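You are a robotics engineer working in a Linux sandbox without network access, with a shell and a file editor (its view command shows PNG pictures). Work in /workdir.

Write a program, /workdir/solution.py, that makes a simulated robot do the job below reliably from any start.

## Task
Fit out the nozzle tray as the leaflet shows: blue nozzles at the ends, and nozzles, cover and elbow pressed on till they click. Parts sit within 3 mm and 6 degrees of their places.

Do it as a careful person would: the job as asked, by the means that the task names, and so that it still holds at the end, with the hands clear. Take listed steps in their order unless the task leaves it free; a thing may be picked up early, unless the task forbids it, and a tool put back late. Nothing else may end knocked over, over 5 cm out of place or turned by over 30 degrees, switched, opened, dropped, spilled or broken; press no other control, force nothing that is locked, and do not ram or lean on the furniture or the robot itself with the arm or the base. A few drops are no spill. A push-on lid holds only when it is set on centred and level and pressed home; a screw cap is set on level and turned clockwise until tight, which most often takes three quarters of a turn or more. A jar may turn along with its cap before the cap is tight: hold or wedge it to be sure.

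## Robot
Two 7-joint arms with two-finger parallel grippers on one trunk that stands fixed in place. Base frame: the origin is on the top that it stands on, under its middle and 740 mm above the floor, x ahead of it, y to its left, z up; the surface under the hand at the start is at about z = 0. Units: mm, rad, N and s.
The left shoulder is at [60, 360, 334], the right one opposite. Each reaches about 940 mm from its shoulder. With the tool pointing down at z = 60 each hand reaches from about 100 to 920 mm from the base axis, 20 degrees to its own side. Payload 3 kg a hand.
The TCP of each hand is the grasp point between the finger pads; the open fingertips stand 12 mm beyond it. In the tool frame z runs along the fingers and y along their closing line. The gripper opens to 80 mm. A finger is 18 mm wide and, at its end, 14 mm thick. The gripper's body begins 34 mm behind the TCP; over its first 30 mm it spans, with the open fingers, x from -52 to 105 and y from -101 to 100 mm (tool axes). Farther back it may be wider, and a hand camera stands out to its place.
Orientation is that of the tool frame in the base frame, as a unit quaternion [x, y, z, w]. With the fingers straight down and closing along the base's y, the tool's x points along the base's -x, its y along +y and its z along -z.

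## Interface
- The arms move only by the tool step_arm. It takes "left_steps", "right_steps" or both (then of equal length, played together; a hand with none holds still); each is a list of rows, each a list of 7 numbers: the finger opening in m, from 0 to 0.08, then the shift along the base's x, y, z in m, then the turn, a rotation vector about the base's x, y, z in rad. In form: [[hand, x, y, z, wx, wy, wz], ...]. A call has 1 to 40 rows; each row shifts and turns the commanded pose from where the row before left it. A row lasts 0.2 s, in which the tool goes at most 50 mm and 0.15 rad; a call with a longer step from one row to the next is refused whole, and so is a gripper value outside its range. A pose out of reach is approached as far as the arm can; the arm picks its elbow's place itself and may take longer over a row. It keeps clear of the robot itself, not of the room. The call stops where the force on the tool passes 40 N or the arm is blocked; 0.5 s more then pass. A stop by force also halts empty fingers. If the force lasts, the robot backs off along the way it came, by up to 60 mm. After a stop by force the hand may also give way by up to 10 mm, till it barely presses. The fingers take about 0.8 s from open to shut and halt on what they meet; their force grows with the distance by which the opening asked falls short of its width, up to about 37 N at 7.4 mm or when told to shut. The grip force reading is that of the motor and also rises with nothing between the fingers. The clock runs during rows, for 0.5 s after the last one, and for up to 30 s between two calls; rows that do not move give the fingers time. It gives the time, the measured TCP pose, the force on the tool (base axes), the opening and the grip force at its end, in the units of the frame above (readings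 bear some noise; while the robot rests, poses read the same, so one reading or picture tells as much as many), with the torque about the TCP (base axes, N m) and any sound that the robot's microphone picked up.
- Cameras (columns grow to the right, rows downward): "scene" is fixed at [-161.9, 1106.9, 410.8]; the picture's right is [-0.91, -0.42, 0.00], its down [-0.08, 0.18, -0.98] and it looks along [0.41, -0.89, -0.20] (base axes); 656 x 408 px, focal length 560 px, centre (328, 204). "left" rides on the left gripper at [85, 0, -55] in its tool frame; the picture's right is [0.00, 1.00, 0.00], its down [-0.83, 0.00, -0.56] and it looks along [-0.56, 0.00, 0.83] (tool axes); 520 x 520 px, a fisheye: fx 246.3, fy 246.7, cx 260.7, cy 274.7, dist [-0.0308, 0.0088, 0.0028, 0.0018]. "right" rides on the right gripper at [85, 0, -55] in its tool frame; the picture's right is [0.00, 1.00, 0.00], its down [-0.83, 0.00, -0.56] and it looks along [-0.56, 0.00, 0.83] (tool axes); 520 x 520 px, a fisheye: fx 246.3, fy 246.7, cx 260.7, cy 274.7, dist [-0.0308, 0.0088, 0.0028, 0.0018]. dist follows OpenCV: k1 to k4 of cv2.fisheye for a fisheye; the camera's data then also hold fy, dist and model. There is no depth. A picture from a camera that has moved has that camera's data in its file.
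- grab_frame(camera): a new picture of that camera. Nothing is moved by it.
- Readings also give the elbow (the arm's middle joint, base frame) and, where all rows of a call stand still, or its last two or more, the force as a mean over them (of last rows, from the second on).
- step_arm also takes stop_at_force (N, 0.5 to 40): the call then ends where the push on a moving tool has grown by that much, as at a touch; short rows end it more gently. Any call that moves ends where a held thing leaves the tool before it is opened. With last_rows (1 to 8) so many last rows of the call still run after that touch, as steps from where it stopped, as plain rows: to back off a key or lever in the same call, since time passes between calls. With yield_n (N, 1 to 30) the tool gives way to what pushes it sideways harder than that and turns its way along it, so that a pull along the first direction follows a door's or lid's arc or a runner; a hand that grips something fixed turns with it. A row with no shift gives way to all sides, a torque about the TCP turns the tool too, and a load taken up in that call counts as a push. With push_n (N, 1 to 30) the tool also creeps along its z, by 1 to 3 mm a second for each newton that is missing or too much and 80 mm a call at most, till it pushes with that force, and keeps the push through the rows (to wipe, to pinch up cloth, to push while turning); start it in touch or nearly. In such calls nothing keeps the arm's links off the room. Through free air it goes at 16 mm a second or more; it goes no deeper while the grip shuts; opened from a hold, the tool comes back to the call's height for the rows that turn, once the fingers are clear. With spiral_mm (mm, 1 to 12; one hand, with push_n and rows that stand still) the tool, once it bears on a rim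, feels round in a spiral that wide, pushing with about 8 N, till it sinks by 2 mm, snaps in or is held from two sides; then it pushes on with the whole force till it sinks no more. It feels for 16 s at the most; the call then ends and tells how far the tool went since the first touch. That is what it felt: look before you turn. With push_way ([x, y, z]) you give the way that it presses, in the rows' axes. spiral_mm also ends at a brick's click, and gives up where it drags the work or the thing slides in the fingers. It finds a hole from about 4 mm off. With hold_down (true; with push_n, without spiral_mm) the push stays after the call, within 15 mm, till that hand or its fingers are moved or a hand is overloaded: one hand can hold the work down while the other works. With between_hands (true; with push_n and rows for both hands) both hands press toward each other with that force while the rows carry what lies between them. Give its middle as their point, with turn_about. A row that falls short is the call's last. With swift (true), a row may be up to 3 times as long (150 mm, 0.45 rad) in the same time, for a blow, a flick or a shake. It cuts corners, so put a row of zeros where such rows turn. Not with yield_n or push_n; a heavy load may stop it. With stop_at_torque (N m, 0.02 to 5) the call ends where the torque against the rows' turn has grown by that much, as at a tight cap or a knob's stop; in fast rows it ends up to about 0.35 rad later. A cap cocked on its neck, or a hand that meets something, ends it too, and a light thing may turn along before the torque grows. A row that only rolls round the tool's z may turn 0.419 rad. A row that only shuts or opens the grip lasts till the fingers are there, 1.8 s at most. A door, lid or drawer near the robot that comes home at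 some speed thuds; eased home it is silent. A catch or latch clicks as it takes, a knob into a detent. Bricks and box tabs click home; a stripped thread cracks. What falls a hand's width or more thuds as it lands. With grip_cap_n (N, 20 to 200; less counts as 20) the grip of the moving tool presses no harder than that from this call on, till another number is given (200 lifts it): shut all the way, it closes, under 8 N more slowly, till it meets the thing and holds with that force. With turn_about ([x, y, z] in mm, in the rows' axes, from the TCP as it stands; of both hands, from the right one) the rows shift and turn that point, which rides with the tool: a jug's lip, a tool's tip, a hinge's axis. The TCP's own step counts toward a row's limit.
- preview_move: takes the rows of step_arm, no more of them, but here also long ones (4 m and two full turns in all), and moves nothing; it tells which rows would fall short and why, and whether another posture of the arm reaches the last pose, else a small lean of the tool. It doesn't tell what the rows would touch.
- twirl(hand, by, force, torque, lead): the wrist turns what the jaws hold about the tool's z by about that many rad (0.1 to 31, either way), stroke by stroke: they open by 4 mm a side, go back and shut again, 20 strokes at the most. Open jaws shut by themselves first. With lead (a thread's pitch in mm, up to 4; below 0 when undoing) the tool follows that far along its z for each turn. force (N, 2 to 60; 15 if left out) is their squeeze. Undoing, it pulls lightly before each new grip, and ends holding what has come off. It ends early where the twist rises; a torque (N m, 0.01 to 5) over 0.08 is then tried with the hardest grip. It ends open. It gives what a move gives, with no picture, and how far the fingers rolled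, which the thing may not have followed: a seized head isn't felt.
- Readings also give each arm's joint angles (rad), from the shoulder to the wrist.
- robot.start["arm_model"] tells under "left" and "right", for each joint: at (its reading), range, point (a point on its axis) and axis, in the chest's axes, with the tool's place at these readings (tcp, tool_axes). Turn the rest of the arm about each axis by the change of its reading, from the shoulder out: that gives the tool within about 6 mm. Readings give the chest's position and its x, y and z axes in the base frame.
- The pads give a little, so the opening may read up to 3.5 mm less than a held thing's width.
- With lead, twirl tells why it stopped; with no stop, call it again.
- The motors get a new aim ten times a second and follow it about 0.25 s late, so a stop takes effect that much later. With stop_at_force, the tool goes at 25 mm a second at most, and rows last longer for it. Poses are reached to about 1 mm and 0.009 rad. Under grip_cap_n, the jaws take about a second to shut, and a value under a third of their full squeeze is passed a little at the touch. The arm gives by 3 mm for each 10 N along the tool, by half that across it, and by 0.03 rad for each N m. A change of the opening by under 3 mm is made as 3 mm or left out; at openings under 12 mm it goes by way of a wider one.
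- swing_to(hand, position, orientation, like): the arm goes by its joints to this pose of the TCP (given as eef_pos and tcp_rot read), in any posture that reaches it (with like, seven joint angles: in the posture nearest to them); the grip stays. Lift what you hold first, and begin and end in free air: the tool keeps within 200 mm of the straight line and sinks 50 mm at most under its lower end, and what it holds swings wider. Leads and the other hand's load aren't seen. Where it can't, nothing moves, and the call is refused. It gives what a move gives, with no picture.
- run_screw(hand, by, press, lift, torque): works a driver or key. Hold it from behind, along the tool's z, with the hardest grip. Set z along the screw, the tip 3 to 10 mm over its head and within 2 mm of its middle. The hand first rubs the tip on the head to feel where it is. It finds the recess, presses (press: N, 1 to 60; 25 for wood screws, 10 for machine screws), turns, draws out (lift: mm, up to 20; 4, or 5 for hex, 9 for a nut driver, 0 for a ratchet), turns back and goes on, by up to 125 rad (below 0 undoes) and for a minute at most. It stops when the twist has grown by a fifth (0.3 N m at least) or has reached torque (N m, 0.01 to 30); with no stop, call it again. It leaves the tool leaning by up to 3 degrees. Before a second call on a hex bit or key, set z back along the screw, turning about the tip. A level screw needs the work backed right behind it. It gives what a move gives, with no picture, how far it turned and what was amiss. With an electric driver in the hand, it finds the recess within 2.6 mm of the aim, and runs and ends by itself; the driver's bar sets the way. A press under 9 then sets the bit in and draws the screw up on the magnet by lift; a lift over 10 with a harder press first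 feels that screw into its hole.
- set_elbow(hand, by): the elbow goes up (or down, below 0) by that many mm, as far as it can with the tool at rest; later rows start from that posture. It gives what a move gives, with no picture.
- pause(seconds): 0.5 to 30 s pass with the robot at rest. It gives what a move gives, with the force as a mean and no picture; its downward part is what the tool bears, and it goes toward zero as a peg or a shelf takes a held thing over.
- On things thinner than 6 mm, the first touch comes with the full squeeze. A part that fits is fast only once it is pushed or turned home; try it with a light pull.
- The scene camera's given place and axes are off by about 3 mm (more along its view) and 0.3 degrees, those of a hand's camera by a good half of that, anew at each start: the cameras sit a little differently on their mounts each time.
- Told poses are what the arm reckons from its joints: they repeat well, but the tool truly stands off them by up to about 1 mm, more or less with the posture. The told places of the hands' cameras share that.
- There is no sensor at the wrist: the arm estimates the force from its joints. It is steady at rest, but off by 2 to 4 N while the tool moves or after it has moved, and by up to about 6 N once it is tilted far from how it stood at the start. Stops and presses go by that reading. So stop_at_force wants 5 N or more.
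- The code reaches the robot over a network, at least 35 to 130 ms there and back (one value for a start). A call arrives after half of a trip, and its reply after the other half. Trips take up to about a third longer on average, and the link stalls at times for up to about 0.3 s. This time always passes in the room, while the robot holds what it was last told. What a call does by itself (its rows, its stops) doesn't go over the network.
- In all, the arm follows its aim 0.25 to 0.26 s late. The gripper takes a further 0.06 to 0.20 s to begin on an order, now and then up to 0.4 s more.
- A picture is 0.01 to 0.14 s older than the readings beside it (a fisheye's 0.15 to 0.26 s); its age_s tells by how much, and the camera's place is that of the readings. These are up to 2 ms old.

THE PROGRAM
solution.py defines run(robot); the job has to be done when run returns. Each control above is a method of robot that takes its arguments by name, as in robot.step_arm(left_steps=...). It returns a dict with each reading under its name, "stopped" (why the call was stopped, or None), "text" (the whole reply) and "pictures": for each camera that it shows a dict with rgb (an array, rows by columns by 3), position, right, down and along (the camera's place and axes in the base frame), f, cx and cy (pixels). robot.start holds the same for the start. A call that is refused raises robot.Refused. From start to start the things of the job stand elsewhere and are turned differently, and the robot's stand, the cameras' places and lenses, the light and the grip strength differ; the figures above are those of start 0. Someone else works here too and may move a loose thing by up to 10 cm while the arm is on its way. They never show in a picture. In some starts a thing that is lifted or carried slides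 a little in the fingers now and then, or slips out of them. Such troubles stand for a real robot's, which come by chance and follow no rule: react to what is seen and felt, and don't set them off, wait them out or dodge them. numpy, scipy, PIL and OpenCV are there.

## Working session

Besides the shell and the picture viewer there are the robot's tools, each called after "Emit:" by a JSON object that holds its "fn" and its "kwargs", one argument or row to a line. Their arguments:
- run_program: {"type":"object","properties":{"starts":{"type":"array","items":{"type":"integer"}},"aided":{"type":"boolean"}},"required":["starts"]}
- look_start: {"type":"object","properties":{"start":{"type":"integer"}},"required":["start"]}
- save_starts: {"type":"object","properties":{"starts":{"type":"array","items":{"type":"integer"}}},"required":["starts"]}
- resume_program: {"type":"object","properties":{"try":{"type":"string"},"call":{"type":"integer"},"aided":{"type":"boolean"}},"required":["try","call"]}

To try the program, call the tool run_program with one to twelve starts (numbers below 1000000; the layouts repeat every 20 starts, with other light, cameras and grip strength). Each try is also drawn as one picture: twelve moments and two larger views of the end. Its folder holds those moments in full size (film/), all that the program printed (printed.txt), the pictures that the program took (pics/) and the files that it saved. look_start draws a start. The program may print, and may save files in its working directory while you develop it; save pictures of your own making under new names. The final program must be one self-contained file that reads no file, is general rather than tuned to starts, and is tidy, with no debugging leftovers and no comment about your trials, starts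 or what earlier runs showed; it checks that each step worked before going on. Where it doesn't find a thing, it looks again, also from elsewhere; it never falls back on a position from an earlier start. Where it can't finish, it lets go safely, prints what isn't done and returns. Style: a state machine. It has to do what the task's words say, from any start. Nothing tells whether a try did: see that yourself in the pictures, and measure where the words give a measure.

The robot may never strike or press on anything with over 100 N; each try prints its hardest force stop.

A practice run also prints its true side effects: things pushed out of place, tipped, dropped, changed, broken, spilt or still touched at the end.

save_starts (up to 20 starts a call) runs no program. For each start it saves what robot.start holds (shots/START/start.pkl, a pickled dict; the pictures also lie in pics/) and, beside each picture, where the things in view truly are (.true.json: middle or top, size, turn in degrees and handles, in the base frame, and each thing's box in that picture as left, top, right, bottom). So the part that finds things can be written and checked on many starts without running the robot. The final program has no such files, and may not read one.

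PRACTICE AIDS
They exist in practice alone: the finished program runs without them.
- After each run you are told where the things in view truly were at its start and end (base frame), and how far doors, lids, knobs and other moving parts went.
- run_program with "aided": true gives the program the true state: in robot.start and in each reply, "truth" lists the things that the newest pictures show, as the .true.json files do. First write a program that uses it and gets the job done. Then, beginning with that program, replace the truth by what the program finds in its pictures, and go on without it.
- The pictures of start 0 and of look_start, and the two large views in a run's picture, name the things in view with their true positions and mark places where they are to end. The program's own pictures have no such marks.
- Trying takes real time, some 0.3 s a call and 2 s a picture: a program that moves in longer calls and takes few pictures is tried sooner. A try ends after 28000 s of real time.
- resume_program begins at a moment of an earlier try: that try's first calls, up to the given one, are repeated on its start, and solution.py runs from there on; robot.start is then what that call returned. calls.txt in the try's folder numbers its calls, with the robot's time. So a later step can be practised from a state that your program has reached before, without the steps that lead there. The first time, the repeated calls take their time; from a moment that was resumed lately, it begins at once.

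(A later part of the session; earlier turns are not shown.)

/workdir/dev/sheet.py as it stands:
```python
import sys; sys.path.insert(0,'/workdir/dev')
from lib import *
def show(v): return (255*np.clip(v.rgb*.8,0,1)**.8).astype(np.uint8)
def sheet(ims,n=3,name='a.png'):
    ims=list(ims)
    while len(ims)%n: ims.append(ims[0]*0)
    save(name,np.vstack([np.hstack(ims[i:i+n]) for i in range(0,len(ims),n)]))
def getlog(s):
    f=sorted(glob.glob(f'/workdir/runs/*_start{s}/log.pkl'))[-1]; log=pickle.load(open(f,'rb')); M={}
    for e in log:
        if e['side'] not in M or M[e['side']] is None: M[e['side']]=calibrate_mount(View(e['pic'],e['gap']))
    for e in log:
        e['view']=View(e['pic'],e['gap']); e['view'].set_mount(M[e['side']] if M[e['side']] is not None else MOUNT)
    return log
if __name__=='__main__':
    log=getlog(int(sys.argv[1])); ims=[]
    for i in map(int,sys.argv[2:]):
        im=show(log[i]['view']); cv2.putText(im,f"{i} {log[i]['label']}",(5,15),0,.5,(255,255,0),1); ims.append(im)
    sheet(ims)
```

```bash
cd /workdir; cat src/55_plan.py src/50_arm.py
```

```text
# ---------------------------------------------------------------- choosing grips and poses by their cost

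RELEASE = 4.5
HAND_OVER_COST, LAY_DOWN_COST = 1.0, 7.0
MIDDLE = np.array([410.0, 0.0, 135.0])

Choice = namedtuple("Choice", "cost pose")
Way = namedtuple("Way", "cost tool width makeshift")
Grip = namedtuple("Grip", "cost arm tool opening width makeshift room")
NO_CHOICE, NO_GRIP = Choice(np.inf, None), Grip(np.inf, None, None, 0, 0, False, -np.inf)


def cheapest(choices):
    return min(choices, key=lambda choice: choice.cost, default=NO_CHOICE)


def tightness(room):
    return 3 * max(0.0, 3.5 - room)


def tipped(hold):
    """The attitude nearest to lying in which a lean of the tool can bring a held part."""
    leant = (pointing_down((0, 0, 0), 0) @ turn(EY, lean) @ hold for lean in range(-48, 21, 4))
    return min(leant, key=lambda T: abs(T[2, 2]))


def ways_to_take(thing):
    """The ways to take a thing from above by its top or square to its axis; at a pinch, above that axis."""
    kind, T = thing.kind, thing.T
    if thing.upright:
        if angle(T[:3, 2], EZ) < 6:
            T = level(T)
        for yaw, lean in product([t for t in kind.turns if t < 180], (0, 15, -15)):
            for grip in kind.top_grips(lean):
                yield Way(abs(lean) / 3, T @ turn(EZ, yaw) @ grip, kind.top[1], False)
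        return
    yaw, deep = heading(T[:3, 2]), kind.width / 2 - 2
    for (along, width), flip, lean, bite in product(kind.sides, (0, 180), (0, 15, -15, -30), (deep, 0.6 * deep)):
        tool = pointing_down(apply(T, (0, 0, along)), yaw + flip) @ turn(EY, lean) @ shift(z=bite - TIP)
        yield Way(abs(lean) / 15 + (bite < deep) + (width == kind.width), tool, width, False)
    for (along, width), flip, high in product(kind.sides, (0, 180), (0.12, 0.24)):
        tool = pointing_down(apply(T, (0, 0, along)) + (high * width + TIP) * EZ, yaw + flip)
        if width == kind.width:
            yield Way(LAY_DOWN_COST + 2 + 15 * high, tool, width - 8 * high, True)


def ways_to_pinch(thing):
    """Makeshift ways to shift a lying thing: the pads meet two of its outermost points that face each other."""
    P = apply(thing.T, thing.kind.shape.surface(1.2))
    for yaw, lean, clearance, x in product(range(0, 180, 10), (0, 15, -15, 30, -30), (2, 5), np.arange(-20, 20.1, 2.5)):
        spot = (*thing.middle[:2], P[:, 2].min() + clearance + abs(lean) / 6)
        tips = pointing_down(spot, yaw) @ shift(x) @ turn(EY, lean)
        Q = apply(inverse(tips), P)
        between = Q[(np.abs(Q[:, 0]) < 10.5) & (Q[:, 2] < 0.5)]
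        well_in = between[(np.abs(between[:, 0]) < 6.5) & (between[:, 2] < -2)]
        if len(well_in):
            low, high = between[:, 1].min(), between[:, 1].max()
            one, other = well_in[well_in[:, 1] < low + 0.25], well_in[well_in[:, 1] > high - 0.25]
            slant = np.linalg.norm((one[:, None] - other)[..., ::2], axis=-1).min(initial=np.inf) / (high - low + 0.1)
            if slant < 0.4:
                cost = LAY_DOWN_COST + 6 * slant + abs(x) / 6 + clearance / 5 + abs(lean) / 8
                for flip in (0, 180):
                    yield Way(cost, tips @ shift(0, (low + high) / 2, -TIP) @ turn(EZ, flip), high - low, True)


class Planner:
    """Chooses how to take, pass on, lay down and fit a part. A hold is a part's pose in its holder's tool frame."""

    def __init__(self, scene, arms):
        self.scene, self.arms = scene, arms
        self.chance = np.random.default_rng(0)

    def other(self, arm):
        return self.arms[self.arms[0] is arm]

    def picking(self, step, thing, variety=0.0):
        """The best grip on a thing, counting what has to follow from it; variety brings other grips into play."""
        ways = [*ways_to_take(thing), *([] if thing.upright or thing.kind.plate else ways_to_pinch(thing))]
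        ways = [way._replace(cost=way.cost + variety * self.chance.random()) for way in ways]
        best = NO_GRIP
        for way, (margin, extra) in product(sorted(ways, key=lambda way: way.cost), ((12, 0), (7, 1))):
            costs = [(way.cost + extra + arm.crossing(way.tool), arm) for arm in self.arms]
            if min(cost for cost, _ in costs) < best.cost:
                room = min(self.scene.room(way.tool, way.width + margin),
                           self.scene.room(way.tool, way.width + 2, thing) + 2)
                for cost, arm in costs:
                    cost += tightness(room)
                    if cost < best.cost:
                        cost += self.sequel(step, thing, arm, way)
                    grip = Grip(cost, arm, way.tool, way.width + margin, way.width, way.makeshift, room)
                    best = cheapest([best, grip])
        return best

    def sequel(self, step, thing, arm, way):
        """What it costs to go on from a grip: by fitting, by a hand-over or by laying the thing down."""
        hold = inverse(way.tool) @ thing.T
        if thing.upside_down:
            return LAY_DOWN_COST * (not way.makeshift) + 10 * abs(tipped(hold)[2, 2])
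        if way.makeshift or thing.kind is not step.kind:
            return LAY_DOWN_COST * (not way.makeshift)
        return min(cheapest(self.seatings(step, arm, hold)).cost, self.taking(step, arm, hold, way.width).cost,
                   LAY_DOWN_COST)

    def seatings(self, step, arm, hold):
        """The turns about the seat's axis in which this arm can fit the part; a long one is better not swung round."""
        if angle(hold[:3, 2], -EZ) < 28:
            for yaw in step.kind.turns:
                strain = arm.strain(self.scene.seat(step) @ turn(EZ, yaw) @ inverse(hold))
                if strain < np.inf:
                    yield Choice(strain + step.kind.plate * yaw / 200, turn(EZ, yaw))

    def fitting(self, step, arm, hold):
        """Of those turns, the one that leaves the fingers most room to open and the camera a sight of the seat."""
        seat, choices = self.scene.seat(step), []
        for cost, turned in self.seatings(step, arm, hold):
            tool = seat @ turned @ inverse(hold)
            spot, eye = apply(inverse(self.scene.kit), [seat[:3, 3], raised(tool @ MOUNT, 12)[:3, 3]])
            cost += tightness(self.scene.room(tool, step.kind.top[1] + RELEASE)) / 3
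            choices.append(Choice(cost + 0.4 * TRAY.hides(spot[None] + EZ, eye, 0)[0], turned))
        return cheapest(choices)

    @staticmethod
    def meeting(giver, hold):
        """Where the giver holds a part out, with its top toward the other arm and half upright."""
        lean = angle(hold[:3, 2], -EZ) - 45
        return pointing_down(MIDDLE + 60 * giver.sign * EY, -90 * giver.sign) @ turn(EY, -lean)

    def taking(self, step, giver, hold, width):
        """The top grip in which the other hand best takes the part over."""
        choices, taker = [], self.other(giver)
        if hold[0, 2] < -0.7 and angle(hold[:3, 2], -EZ) < 112:
            for grip in step.kind.top_grips():
                room = hand_shape(width).distance(apply(hold @ grip, hand_points(step.kind.top[1] + 12))).min()
                if room > 1.5:
                    cost = HAND_OVER_COST + abs(yaw_of(self.meeting(giver, hold) @ hold @ grip)) / 600
                    cost += tightness(room) + cheapest(self.seatings(step, taker, inverse(grip))).cost
                    choices.append(Choice(cost, grip))
        return cheapest(choices)

    def laying(self, thing, arm, hold):
        """A free place on the board, handy for both arms, for a part: as it rested, or else on its side."""
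        kit, kind, choices = self.scene.kit, thing.kind, []
        rest = level(thing.T) if kind.plate else thing.T
        if thing.upside_down or angle((rest @ inverse(hold))[:3, 2], -EZ) > 35:
            rest = tipped(hold)
        rest = kind.grounded(rest, BOARD_TOP)
        outline = apply(rest, kind.points[::3])
        wanted = 12 if kind.plate else 32
        spots = apply(kit, [(x, y, 0) for x in range(-320, 321, 20) for y in range(70, 211, 20)])
        for spot, yaw in product(spots[self.scene.spacing(spots + 20 * EZ) > wanted / 2 + 8], ROUND):
            T = pose(spot) @ turn(EZ, yaw) @ rest
            cost = np.linalg.norm((spot - MIDDLE)[:2]) / 100 + min(30, sum(a.stretch(spot) for a in self.arms))
            if angle(T[:3, 2], EZ) > 45:
                cost += max(0, abs(heading(T[:3, 2])) - 30) / 10
            choices.append(Choice(cost, T))
        best = NO_CHOICE
        for cost, T in sorted(choices, key=lambda choice: choice.cost):
            if cost >= best.cost:
                break
            P = apply(T @ inverse(rest), outline)
            inner = apply(inverse(kit), P)
            if np.all((BOARD.lo + 12 < inner)[:, :2] & (inner < BOARD.hi - 12)[:, :2]):
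                cost += arm.crossing(T @ inverse(hold))
                if cost < best.cost:
                    cost += max(0, wanted - self.scene.spacing(P).min()) * 8 / wanted
                    best = cheapest([best, Choice(cost + tightness(self.scene.room(T @ inverse(hold), 45)), T)])
        return best

    def raking(self, thing, arm, room):
        """Where to set the shut fingertips on a thing, and how to drag them so that it gains room for a grip."""
        scene, P = self.scene, apply(thing.T, thing.kind.points)
        top = P[P[:, 2] > P[:, 2].max() - 1].mean(0)
        ways = [way for way in ways_to_take(thing) if way.cost <= 1]
        tools = [pointing_down(top + (TIP + 2) * EZ, yaw) @ shift(x) for yaw, x in product(range(0, 360, 30), (0, 5))]
        choices = []
        for yaw, length in product(range(0, 360, 30), (8, 16)):
            drag = pose(length * turn(EZ, yaw)[:3, 0])
            if min(scene.spacing(P + 2 * EZ + s * drag[:3, 3], thing).min() for s in (0.3, 0.6, 1)) > -1:
                gain = min(5, max(scene.room(drag @ way.tool, way.width + 12, thing) for way in ways)) - room
                for tool in tools if gain > 1 else []:
                    if min(scene.room(T, 0) for T in (tool, drag @ tool)) > 0.5:
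                        choices.append(Choice(arm.strain(tool) / 3 + self.chance.random() - gain, (tool, drag)))
        return cheapest(choices)

    def tray_grip(self, arm):
        """A grip across the whole tray, above its clamps."""
        tools = [self.scene.kit @ pointing_down((x, 0, RIM), yaw) for x in range(-120, 121, 40) for yaw in (0, 180)]
        return min(tools, key=lambda tool: arm.strain(tool) + tightness(self.scene.room(tool, 80)))

    def viewing(self, arm, p, yaw, heights, thing=None):
        """A pose of the tool from which its camera looks down on point p and, if one is given, on all of a thing."""
        choices = []
        for z, turned, back in product(heights, range(-180, 180, 30), (60, 30, 0, 100)):
            T = pointing_down((p[0], p[1], z), yaw + turned) @ shift(-back)
            choices.append(Choice(abs(z - heights[0]) / 20 + abs(turned) / 45 + abs(60 - back) / 30 + arm.crossing(T), T))
        for choice in sorted(choices, key=lambda choice: choice.cost):
            if choice.cost < np.inf and (thing is None or thing.shows_from(choice.pose)):
                if self.scene.kit is None or self.scene.room(choice.pose, 80) > 12:
                    return choice
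        return NO_CHOICE

# ---------------------------------------------------------------- the arms

ROW_SHIFT, ROW_TURN = 45.0, 0.14
REACH = (296, 778)
ROLL_SPAN = 156
TRAVEL_HEIGHT = 122.0
GIVE = 0.3
SCATTER = np.r_[0.8, 0.8, 0.8, 0.006, 0.006, 0.006]


class Trouble(Exception):
    """A step did not go as planned."""


def rows_between(A, B, step=ROW_SHIFT):
    return max(np.linalg.norm((B - A)[:3, 3]) / step, np.linalg.norm(rotation_between(A, B)) / ROW_TURN)


def lean_of(T):
    """The rotation vector by which the tool leans out of the upright."""
    return unit(np.cross(-EZ, T[:3, 2])) * np.radians(angle(-EZ, T[:3, 2]))


def yaw_of(T):
    return heading(-Rotation.from_rotvec(-lean_of(T)).apply(T[:3, 0]))


def upright(T):
    return pointing_down(T[:3, 3], yaw_of(T))


class Arm:
    """One arm with its gripper and camera. Poses are kept in the frame in which its camera's place is told."""

    def __init__(self, robot, side, readings):
        self.robot, self.side, self.readings = robot, side, readings
        self.sign = 1 if side == "left" else -1
        self.shoulder = np.array([60.0, self.sign * 360.0, 334.0])
        self.home = pointing_down((330, self.sign * 600, 300), 0)
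        self.opening, self.mount, self.biases, self.unreached = 80.0, None, [], []
        self.clicks = 0
        self.aim = self.take(robot.start).tool

    @property
    def gap(self):
        return self.readings[self.side + "_finger_gap"]

    @property
    def bias(self):
        return np.median(self.biases[-5:], axis=0)

    @property
    def measured(self):
        return pose(self.readings[self.side + "_eef_pos"] + self.bias,
                    Rotation.from_quat(self.readings[self.side + "_tcp_rot"]).as_matrix())

    def take(self, reply):
        view = View(reply["pictures"][self.side], self.gap)
        if self.mount is None and self.gap > 70:
            self.mount = calibrate_mount(view)
        if self.mount is not None:
            view.set_mount(self.mount)
        self.biases.append(view.tool[:3, 3] - self.readings[self.side + "_eef_pos"])
        return view

    def look(self):
        return self.take(self.robot.grab_frame(camera=self.side))

    def polar(self, T):
        """A pose as azimuth, radius, height, roll and lean about the shoulder, where the roll has no jump."""
        d = T[:3, 3] - self.shoulder
        roll = wrap(yaw_of(T) - heading(d) + 45 * self.sign)
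        return np.r_[heading(d), np.hypot(*d[:2]), T[2, 3], roll, lean_of(T)[:2]]

    def from_polar(self, q):
        azimuth, radius, z, roll = q[:4]
        p = self.shoulder + radius * turn(EZ, azimuth)[:3, 0]
        return twist([p[0], p[1], z, q[4], q[5], 0]) @ pointing_down((0, 0, 0), roll + azimuth - 45 * self.sign)

    def stretch(self, p):
        """0 where the wrist stands easily over p, growing toward the arm's limits, and infinite beyond them."""
        radius = np.hypot(*(p - self.shoulder)[:2])
        return max(0, REACH[0] + 45 - radius, radius - REACH[1] + 25) / 15 if REACH[0] <= radius <= REACH[1] else np.inf

    def strain(self, T):
        """The same for a pose, with the wrist's roll and the nearness of the other arm's foot."""
        roll = abs(self.polar(T)[3])
        off_other_arm = np.hypot(*(apply(T, HAND_ENDS) - self.shoulder * (1, -1, 1)).T[:2]).min()
        unreached = any(rows_between(T, at_height(U, T[2, 3]), 15) < 2 for U in self.unreached)
        if roll > ROLL_SPAN or off_other_arm < 118 or unreached:
            return np.inf
        wrist = self.stretch(apply(T, (0, 0, -200))) + roll / 400 + max(0, roll - 125) / 15
        return wrist + max(0, 145 - off_other_arm) / 20

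    def crossing(self, T):
        """The strain of a pose, and more where the wrist comes so near the other arm's shoulder that it may be halted."""
        apart = np.hypot(*(apply(T, (0, 0, -200)) - self.shoulder * (1, -1, 1))[:2])
        return self.strain(T) + max(0, 270 - apart) / 4

    def reaches(self, T):
        return self.strain(T) < np.inf

    def follow(self, path, opening=None, **options):
        """Run through the poses, one a row. A stop or a row that falls short ends it and is told in the reply."""
        self.opening = self.opening if opening is None else opening
        for first in range(0, len(path), 40):
            poses = [self.aim] + path[first:first + 40]
            rows = [[self.opening / 1000, *(B[:3, 3] - A[:3, 3]) / 1000, *rotation_between(A, B)]
                    for A, B in zip(poses, poses[1:])]
            reply = self.robot.step_arm(**{self.side + "_steps": np.array(rows).tolist()}, **options)
            self.readings.update(reply)
            self.aim = poses[-1]
            self.clicks += any(sound in str(reply.get("heard")) for sound in ("snap", "click"))
            reply["halted"] = reply["stopped"] or ("out of reach" if "out of reach" in reply["text"] else None)
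            if reply["halted"] == "out of reach":
                self.unreached.append(path[-1])
            if reply["halted"] and "row's line" in reply["halted"]:
                way = unit(poses[-1][:3, 3] - poses[0][:3, 3])
                self.aim = pose(way * (way @ (self.measured - poses[-1])[:3, 3])) @ poses[-1]
            elif reply["halted"]:
                self.aim = self.measured
            if reply["halted"]:
                break
        return reply

    def line(self, goal, step=ROW_SHIFT, start=None):
        start = self.aim if start is None else start
        n = int(np.ceil(rows_between(start, goal, step) - 1e-6))
        return [blend(start, goal, (i + 1) / n) for i in range(n)]

    def sweep(self, start, goal):
        """A straight way that keeps off the shoulder, with the wrist rolling the way its joint allows."""
        a, b = self.polar(start), self.polar(goal)

        def at(s):
            q, d = a + s * (b - a), blend(start, goal, s)[:3, 3] - self.shoulder
            return self.from_polar([heading(d), max(np.hypot(*d[:2]), min(q[1], REACH[0] + 15)), *q[2:]])

        n = 1
        while True:
            path = [at(s) for s in np.linspace(0, 1, n + 1)]
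            longest = max(rows_between(A, B) for A, B in zip(path, path[1:]))
            if longest <= 1:
                return path[1:]
            n = int(n * longest) + 1

    def settle(self):
        """Bring the aim in line with the resting tool, but for the arm's scatter; tells how far apart they were."""
        miss = np.r_[(self.measured - self.aim)[:3, 3], rotation_between(self.aim, self.measured)]
        drift = twist(miss - 0.7 * np.clip(miss, -SCATTER, SCATTER))
        self.aim = pose(self.aim[:3, 3] + drift[:3, 3], drift[:3, :3] @ self.aim[:3, :3])
        return np.linalg.norm(miss[:3])

    def slide(self, path, opening=None, **options):
        """Follow a path, maybe in light touch with something, and rest at its end; if out of reach, go back along it."""
        way = [self.aim] + path
        halted = self.follow(path + way[-1:], opening, **options)["halted"]
        if halted == "out of reach":
            back = way[:max(1, np.argmin([rows_between(self.aim, T) for T in way]))][::-1]
            self.follow(self.line(back[0]) + back[1:] + back[-1:])
        if halted:
            raise Trouble(f"the {self.side} arm was halted: {halted}")

    def go(self, path, opening=None):
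        """Follow a path through free air and make sure that its end is reached."""
        goal = path[-1] if path else self.aim
        for _ in range(2):
            self.slide(path, opening)
            if self.settle() < 2.5:
                return
            path = self.line(goal)
        self.unreached.append(goal)
        raise Trouble(f"the {self.side} arm falls short")

    def move(self, goal, opening=None, step=ROW_SHIFT):
        self.go(self.line(goal, step), opening)

    def travel(self, goal, opening=None, limit=np.inf):
        """Rise, draw back behind the limit in x, swing round the shoulder, and come forward and down on the goal."""
        high = [at_height(T, max(T[2, 3], TRAVEL_HEIGHT)) for T in (self.aim, goal)]
        back = [shift(min(0, limit + 0.5 * (T[2, 3] - TRAVEL_HEIGHT) - T[0, 3])) @ T for T in high]
        self.go(self.line(high[0]) + self.line(back[0], start=high[0]) + self.sweep(*back)
                + self.line(high[1], start=back[1]) + self.line(goal, start=high[1]), opening)

    @property
    def at_home(self):
        return rows_between(self.aim, self.home) < 0.2

    @property
    def askew(self):
        """Whether the upper arm or the forearm has rolled far out of the plain posture."""
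        return np.abs(self.readings[self.side + "_joint angles"])[[2, 4]].max() > 1.15

    def swing(self, goal, like=None):
        """Go by the joints, through free air, into a posture like the given one; by default the plain one."""
        azimuth, _, _, roll = self.polar(goal)[:4]
        plain = [np.radians(-self.sign * azimuth), 0, 0, 2.4, 0, 0.9, np.radians(self.sign * roll - 45)]
        reply = self.robot.swing_to(hand=self.side, position=(goal[:3, 3] - self.bias).tolist(), like=like or plain,
                                    orientation=Rotation.from_matrix(goal[:3, :3]).as_quat().tolist())
        self.readings.update(reply)
        self.aim = self.measured if reply["stopped"] else goal
        if reply["stopped"]:
            raise Trouble(f"the {self.side} arm was halted: {reply['stopped']}")

    def raise_elbow(self):
        self.readings.update(self.robot.set_elbow(hand=self.side, by=200))

    def wringing(self, rise, degrees):
        """Four poses that rise by that much while the tool turns to and fro."""
        return [raised(self.aim, rise * i / 4) @ turn(EZ, degrees * way) for i, way in enumerate((1, 0, -1, 0), 1)]

    def feel(self, goal, force=8, step=2):
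        """Go slowly toward the goal and stop at a touch; tells how far short of it the tool is."""
        reply = self.follow(self.line(goal, step) + [goal], stop_at_force=force)
        miss = (self.measured - goal)[:3, 3]
        touched = reply["halted"] or unit(miss) @ reply[self.side + "_ft_force"] > 5
        if reply["halted"] == "out of reach" or not touched and np.linalg.norm(miss) > 5:
            self.unreached.append(goal)
            raise Trouble(f"the {self.side} arm falls short")
        return np.linalg.norm(miss) if touched else 0.0

    def push(self, force, lowest, wring=0.0, skid=np.inf):
        """Press down by steps, wringing to and fro by some degrees, then ease off.

        It ends at a click, at that force, at that lowest height, or where the tool skids so far without sinking.
        """
        pressing, clicks, start = 0.0, self.clicks, self.measured
        for _ in range(16):
            moved = (self.measured - start)[:3, 3]
            skidded = np.hypot(*moved[:2]) + moved[2] > skid
            if self.clicks > clicks or pressing > force or self.measured[2, 3] < lowest or skidded:
                break
            reply = self.follow(self.wringing(-2, wring))
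            pressing = reply[self.side + "_ft_force"][2]
            if reply["halted"]:
                break
        self.follow([raised(self.aim, GIVE * max(0, pressing - 4))])

    def grip(self, opening):
        self.follow([self.aim], opening)
        return self.gap
```

```bash
cd /workdir; grep -n "view\|^==\|cone" runs/059_start76/trace.txt | tail -80; cat dev/views.py; cat dev/trace.py
```

```text
668:== present [cone] t=875.2 call=395
670:   view 67 left measure tool [ 249.1 -245.1  123. ] aimerr [-0.1 -0.2  0.4]
671:   fit find_in_hand cone sup 0.94 at [ 248.9 -246.4  101.6] d [-0.2  0.1  0.1]
672:   fit find_in_hand cone sup 0.93 at [ 248.9 -246.   101.7] d [-0.   0.4  0.1]
677:   view 68 left measure tool [ 250.4 -209.9   79. ] aimerr [-0.2 -0.1  0.3]
678:   fit find_in_hand cone sup 0.73 at [ 250.1 -211.3   57.7] d [-0.2  0.   0.1]
679:   fit find_in_hand cone sup 0.72 at [ 250.1 -211.3   57.7] d [-0.1 -4.2 -6.2]
682:== insert [cone] t=882.0 call=400
685:== wring [cone] t=886.7 call=402
700:   view 69 left wring tool [ 249.8 -210.4   54.5] aimerr [-1.  -0.5  3.9]
701:   fit find_in_hand cone sup 0.82 at [ 249.5 -211.7   34.4] d [-0.1  0.1  1.1]
702:   fit find_in_hand cone sup 0.93 at [ 249.5 -211.4   34.6] d [-0.   0.3  0.2]
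704:== push_home [cone] t=905.6 call=417
705:== release [cone] t=905.6 call=417
708:== check_tray [cone] t=910.0 call=419
710:   view 70 left check_tray tool [ 250.1 -210.3   99.7] aimerr [-0.3 -0.3 -0.2]
714:== check [cone] t=911.7 call=421
716:   view 71 left check tool [ 250.3 -210.4   99.7] aimerr [-0.1 -0.3 -0.2]
717:   fit check cone sup 0.35 at [ 251.  -214.2   33.9] d [ 2.5 -3.9  0.3]
719:== recover [cone] t=918.8 call=423
722:== choose [cone] t=921.8 call=425
724:== inspect [cone] t=921.8 call=425
726:   view 72 left inspect tool [ 303.5 -244.5  105. ] aimerr [ 0.5 -0.1  0. ]
727:   fit inspect cone sup 0.21 at [ 252.9 -215.2   34.2] d [ 1.9 -0.9  0.3]
729:== recover [cone] t=925.5 call=427
732:== choose [cone] t=928.8 call=429
734:== search [cone] t=928.8 call=429
736:   view 73 left look_over tool [ 310.8 -214.5  189.4] aimerr [-0.2 -0.2 -0.6]
737:== choose [cone] t=930.9 call=431
739:== search [cone] t=930.9 call=431
741:   view 74 left look_over tool [380.   -0.1 190.3] aimerr [0.  0.  0.4]
742:== choose [cone] t=935.8 call=433
744:== search [cone] t=935.8 call=433
746:   view 75 left look_over tool [379.6 249.7 190. ] aimerr [-0.2 -0.2 -0. ]
747:== choose [cone] t=938.7 call=435
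749:== search [cone] t=938.7 call=435
752:   view 76 right look_over tool [ 379.6 -249.8  189. ] aimerr [-0.3  0.1 -0.8]
753:== choose [cone] t=946.5 call=438
755:== search [cone] t=946.5 call=438
758:   view 77 left look_over tool [380.1 480.1 190. ] aimerr [0.1 0.  0.1]
759:== choose [cone] t=955.1 call=441
761:== search [cone] t=955.1 call=441
764:   view 78 right look_over tool [ 379.7 -480.   188.9] aimerr [-0.3  0.1 -0.7]
765:== choose [cone] t=960.8 call=444
767:== search [cone] t=960.8 call=444
770:   view 79 left look_over tool [520.1 129.1 189.4] aimerr [ 0.  -0.7 -0.4]
771:== choose [cone] t=970.1 call=447
773:== search [cone] t=970.1 call=447
776:   view 80 right look_over tool [ 519.5 -129.8  189.3] aimerr [-0.4  0.  -0.5]
777:== choose [cone] t=980.3 call=450
779:== search [cone] t=980.3 call=450
782:   view 81 left look_over tool [520.4 399.1 189.8] aimerr [ 0.2 -0.7 -0.3]
783:== choose [cone] t=988.7 call=453
785:== search [cone] t=988.7 call=453
788:   view 82 right look_over tool [ 520.1 -399.9  189.5] aimerr [ 0.   0.1 -0.4]
789:== choose [cone] t=996.0 call=456
791:== search [cone] t=996.0 call=456
794:   view 83 left look_over tool [199.6  -0.  190.8] aimerr [-0.4 -0.1  0.8]
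795:== choose [cone] t=1006.9 call=459
797:== search [cone] t=1006.9 call=459
800:   view 84 right look_over tool [246.9 170.1 189. ] aimerr [ 0.1  0.2 -0.7]
801:== choose [cone] t=1019.0 call=462
803:== search [cone] t=1019.0 call=462
806:   view 85 left look_over tool [ 247.3 -170.4  189.3] aimerr [ 0.5 -0.2 -0.5]
807:== choose [cone] t=1033.9 call=465
809:== search [cone] t=1033.9 call=465
811:   view 86 left look_over tool [210.1 646.3 189. ] aimerr [ 0.2 -0.2 -0.8]
812:== choose [cone] t=1045.3 call=467
814:== search [cone] t=1045.3 call=467
817:   view 87 right look_over tool [ 210.5 -646.1  190.3] aimerr [0.3 0.4 0.2]
818:== choose [cone] t=1054.2 call=470
820:== search [cone] t=1054.2 call=470
823:   view 88 left look_over tool [420.5 680.  189.8] aimerr [ 0.3  0.  -0.2]
824:== choose [cone] t=1062.2 call=473
826:== search [cone] t=1062.2 call=473
829:   view 89 right look_over tool [ 420.7 -679.9  189.6] aimerr [ 0.5  0.  -0.3]
830:== choose [cone] t=1068.3 call=476
832:== search [cone] t=1068.3 call=476
833:== finish [cone] t=1068.3 call=476
835:END 1074.5 ['cone', 'cover', 'elbow']
from sheet import *
def getviews(run):
    f=open(glob.glob(f'/workdir/runs/{run}*/views.pkl')[-1],'rb'); L=[]
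    while True:
        try: e=pickle.load(f)
        except EOFError: return L
        L.append(e)
def mk(e):
    v=View(e['pic'],e['gap'])
    if e['mount'] is not None: v.set_mount(e['mount'])
    return v
def rect(v,T,w,h,s,gam=.5):
    a,b=np.meshgrid((np.arange(int(w*s))-w*s/2)/s,-(np.arange(int(h*s))-h*s/2)/s)
    P=apply(T,np.stack([a,b,0*a],-1)); return (255*np.clip(v.sample(v.project(P))*.8,0,1)**gam).astype(np.uint8)
KINDS={k.name:k for k in PARTS}
def overlay(e,v=None):
    v=v or mk(e); im=cv2.resize(show(v),None,fx=2,fy=2,interpolation=cv2.INTER_CUBIC)
    def dr(shape,T,c):
        P,_=visible_outline(shape,T,v)
        for u in v.project(apply(T,P)): cv2.circle(im,tuple(int(round(2*a+.5)) for a in u),0,c,-1)
    for n,T,_ in e['loose'] or []: dr(KINDS[n].shape,T,(0,255,0))
    if e['hold'] is not None: dr(KINDS[e['part'][0]].shape,v.tool@e['hold'],(255,0,255))
    return im
if __name__=='__main__':
    L=getviews(sys.argv[1]); ims=[]
    for i in map(int,sys.argv[2:]):
        im=show(mk(L[i])); cv2.putText(im,f"{i} {L[i]['side']} {L[i]['label']}",(5,15),0,.5,(255,255,0),1); ims.append(im[:440])
    sheet(ims,min(3,len(ims)))


# ======== dev tracing
import pickle, time, sys
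_LOG=[]; _OUT=open('trace.txt','w'); _TRUTH=[None]; _JOB=[None]
def tp(*a): print(*a,file=_OUT,flush=True)
def _f(T):
    return f"{np.round(T[:3,3],1)} r{np.round(np.degrees(Rotation.from_matrix(T[:3,:3]).as_rotvec()),1)}"
def _wrap_state(name):
    f=getattr(Job,name)
    def g(self):
        t=time.process_time(); tp(f"== {name} [{self.steps[0].kind.name if self.steps else ''}] t={self.left.readings['time_s']} call={_CALLS[0]}")
        _snap(self,name)
        if self.left.readings['time_s']>3500 and name not in('finish','lay_down'): print('WATCHDOG'); return None
        try: r=f(self)
        except Exception as e: tp('   !!',type(e).__name__,e); raise
        finally: _dump()
        if name in('choose','inspect','make_room') and self.grip and self.grip.arm and self.part:
            g_=self.grip; tp(f"   part {self.part.middle.round(1)} up={self.part.upright} sc={self.part.score:.2f} grip {g_.arm.side} cost {g_.cost:.1f}{' M'*g_.makeshift} w{g_.width:.1f} o{g_.opening:.0f} at {g_.tool[:3,3].round(1)} yaw {yaw_of(g_.tool):.0f} lean {angle(g_.tool[:3,2],-EZ):.0f} room {self.scene.room(g_.tool,g_.opening):.1f} cpu {time.process_time()-t:.1f}")
        return r
    g.__name__=name; setattr(Job,name,g)
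for _n in 'survey choose search inspect make_room rake approach pick route hand_over lay_down present slip_in insert wring push_home release press check_tray reseat check recover finish'.split(): _wrap_state(_n)
_CALLS=[0]; _SAVED=[0]
def _dump():
    with open('views.pkl','ab') as f:
        while _LOG: pickle.dump(_LOG.pop(0),f)
_take=Arm.take
def take(self,reply):
    v=_take(self,reply); v.index=_SAVED[0]; _SAVED[0]+=1; j=_JOB[0]
    _LOG.append(dict(side=self.side,pic=reply['pictures'][self.side],gap=self.gap,mount=self.mount,truth=reply.get('truth'),label=sys._getframe(2).f_code.co_name,
        hold=None if not j or j.holder is None else j.hold.copy(),part=None if not j or not j.part else (j.part.kind.name,j.part.T.copy()),
        kit=j and j.scene.kit,leaflet=j and j.scene.leaflet,tray=j and j.scene.tray and j.scene.tray.T,loose=j and [(t.kind.name,t.T,t.score) for t in j.scene.loose],fitted=j and [(t.kind.name,t.T) for t in j.scene.fitted]))
    _TRUTH[0]=reply.get('truth'); tp(f"   view {v.index} {self.side} {_LOG[-1]['label']} tool {v.tool[:3,3].round(1)} aimerr {(v.tool-self.aim)[:3,3].round(1) if hasattr(self,'aim') else ''}")
    return v
Arm.take=take
_fit=fit_edges
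_NM={id(NOZZLE):'drip',id(CONE):'cone',id(ELBOW):'elbow',id(LINER):'liner',id(COVER):'cover',id(EMPTY_TRAY.shape):'nozzle tray'}
def _say(who,shape,T,r):
    if who not in('best_fit','calibrate_mount','<listcomp>','fit_best'):
        s=''
        if _TRUTH[0] and id(shape) in _NM:
            P=shape.surface(10); c=apply(r.T,(P.min(0)+P.max(0))/2); c=c if shape is not ELBOW else apply(r.T,(10,0,6))
            ts=[t for t in _TRUTH[0] if _NM[id(shape)] in t['name']]
            if ts:
                t=min(ts,key=lambda t:np.linalg.norm(c-t['centre'])); s=f" ERR {(c-t['centre']).round(1)} tilt {angle(r.T[:3,2],EZ):.1f}/{t['tilt']} yaw {heading(r.T[:3,0]):.1f}/{t['yaw']}"
        tp(f"   fit {who} {_NM.get(id(shape))} sup {r.support:.2f} at {r.T[:3,3].round(1)} d {(r.T-T)[:3,3].round(1)}{s}")
    return r
def fit_edges(shape,T,*a,**k): return _say(sys._getframe(1).f_code.co_name,shape,T,_fit(shape,T,*a,**k))
_fb=fit_best
def fit_best(shape,S,*a,**k): return _say(sys._getframe(1).f_code.co_name,shape,S[0],_fb(shape,S,*a,**k))
_fih=Job.find_in_hand
def find_in_hand(self,view):
    old=self.hold; _fih(self,view); d=self.hold@inverse(old); tp('   hold',self.hold[:3,3].round(1),'change',(self.hold-old)[:3,3].round(1),np.degrees(rotation_between(old,self.hold)).round(1))
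Job.find_in_hand=find_in_hand
_follow=Arm.follow
def follow(self,path,opening=None,**o):
    r=_follow(self,path,opening,**o); who=sys._getframe(1).f_code.co_name; who=sys._getframe(2).f_code.co_name if who=='follow2' else who
    if who=='slide': tp(f"   joints {self.side} {self.aim[:3,3].round(0)} yaw {yaw_of(self.aim):.0f} lean {angle(self.aim[:3,2],-EZ):.0f} {np.round(r[self.side+'_joint angles'],1)}")
    if who!='slide' or r['halted'] or r.get('heard'):
        tp(f"   {who} {self.side} {o or ''} at {self.measured[:3,3].round(1)} goal {path[-1][:3,3].round(1)} F {r[self.side+'_ft_force']} gap {self.gap} {r.get('heard') or ''} {(r['halted'] or '').split('hand): ')[-1][:50]}", [l for l in r['text'].splitlines() if 'first touch' in l] if 'spiral_mm' in o else '')
    return r
Arm.follow=follow
_swing=Arm.swing
def swing(self,goal,like=None):
    b=np.round(self.readings[self.side+'_joint angles'],1); _swing(self,goal,like); tp(f"   swing {self.side} {b} -> {np.round(self.readings[self.side+'_joint angles'],1)} err {(self.measured-goal)[:3,3].round(1)}")
Arm.swing=swing
class _Counting:
    def __init__(s,r): s.r=r; s.start=r.start; s.Refused=r.Refused
    def __getattr__(s,n):
        _CALLS[0]+=1; return getattr(s.r,n)
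import io,base64,types
_FIXED=list(PARTS)+[EMPTY_TRAY]+list(STEPS)
class _P(pickle.Pickler):
    def persistent_id(s,o):
        for i,x in enumerate(_FIXED):
            if o is x: return str(i)
        if isinstance(o,_Counting): return 'robot'
        if isinstance(o,dict) and 'rgb' in o and 'position' in o: return 'none'
        if isinstance(o,np.ndarray) and o.size>100000: return 'none'
        if isinstance(o,type) and globals().get(o.__name__) is o and o.__module__==__name__: return 'c'+o.__name__
def _snap(j,name):
    b=io.BytesIO(); _P(b).dump((name,j,_SAVED[0]))
    with open('snaps.txt','a') as f: print(_CALLS[0],name,base64.b64encode(b.getvalue()).decode(),file=f)
RESUME=None
Rod.fillet=0.0
def run(robot):
    global MOST_TROUBLES; MOST_TROUBLES=DEV_TROUBLES
    np.set_printoptions(suppress=True); r=_Counting(robot)
    if RESUME:
        View.eye=np.array([250.,-150.,250.])
        class U(pickle.Unpickler):
            def persistent_load(s,i): return r if i=='robot' else None if i=='none' else globals()[i[1:]] if i[0]=='c' else _FIXED[int(i)]
        name,j,_SAVED[0]=U(io.BytesIO(base64.b64decode(RESUME[1]))).load(); _CALLS[0]=RESUME[0]; _SAVED[0]=0
        for k,v in dict(clue=None,rakes=0).items(): j.__dict__.setdefault(k,v)
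        j.troubles=0
        _JOB[0]=j; first=getattr(j,name)
        if 'experiment' in globals(): experiment(j); _dump(); return
        real=j.survey; j.survey=lambda:(j.__dict__.pop('survey'),first)[1]
    else: j=Job(r)
    _JOB[0]=j; j.run(); _dump(); tp('END',j.left.readings['time_s'],[s.kind.name for s in j.steps])
DEV_TROUBLES=9
```

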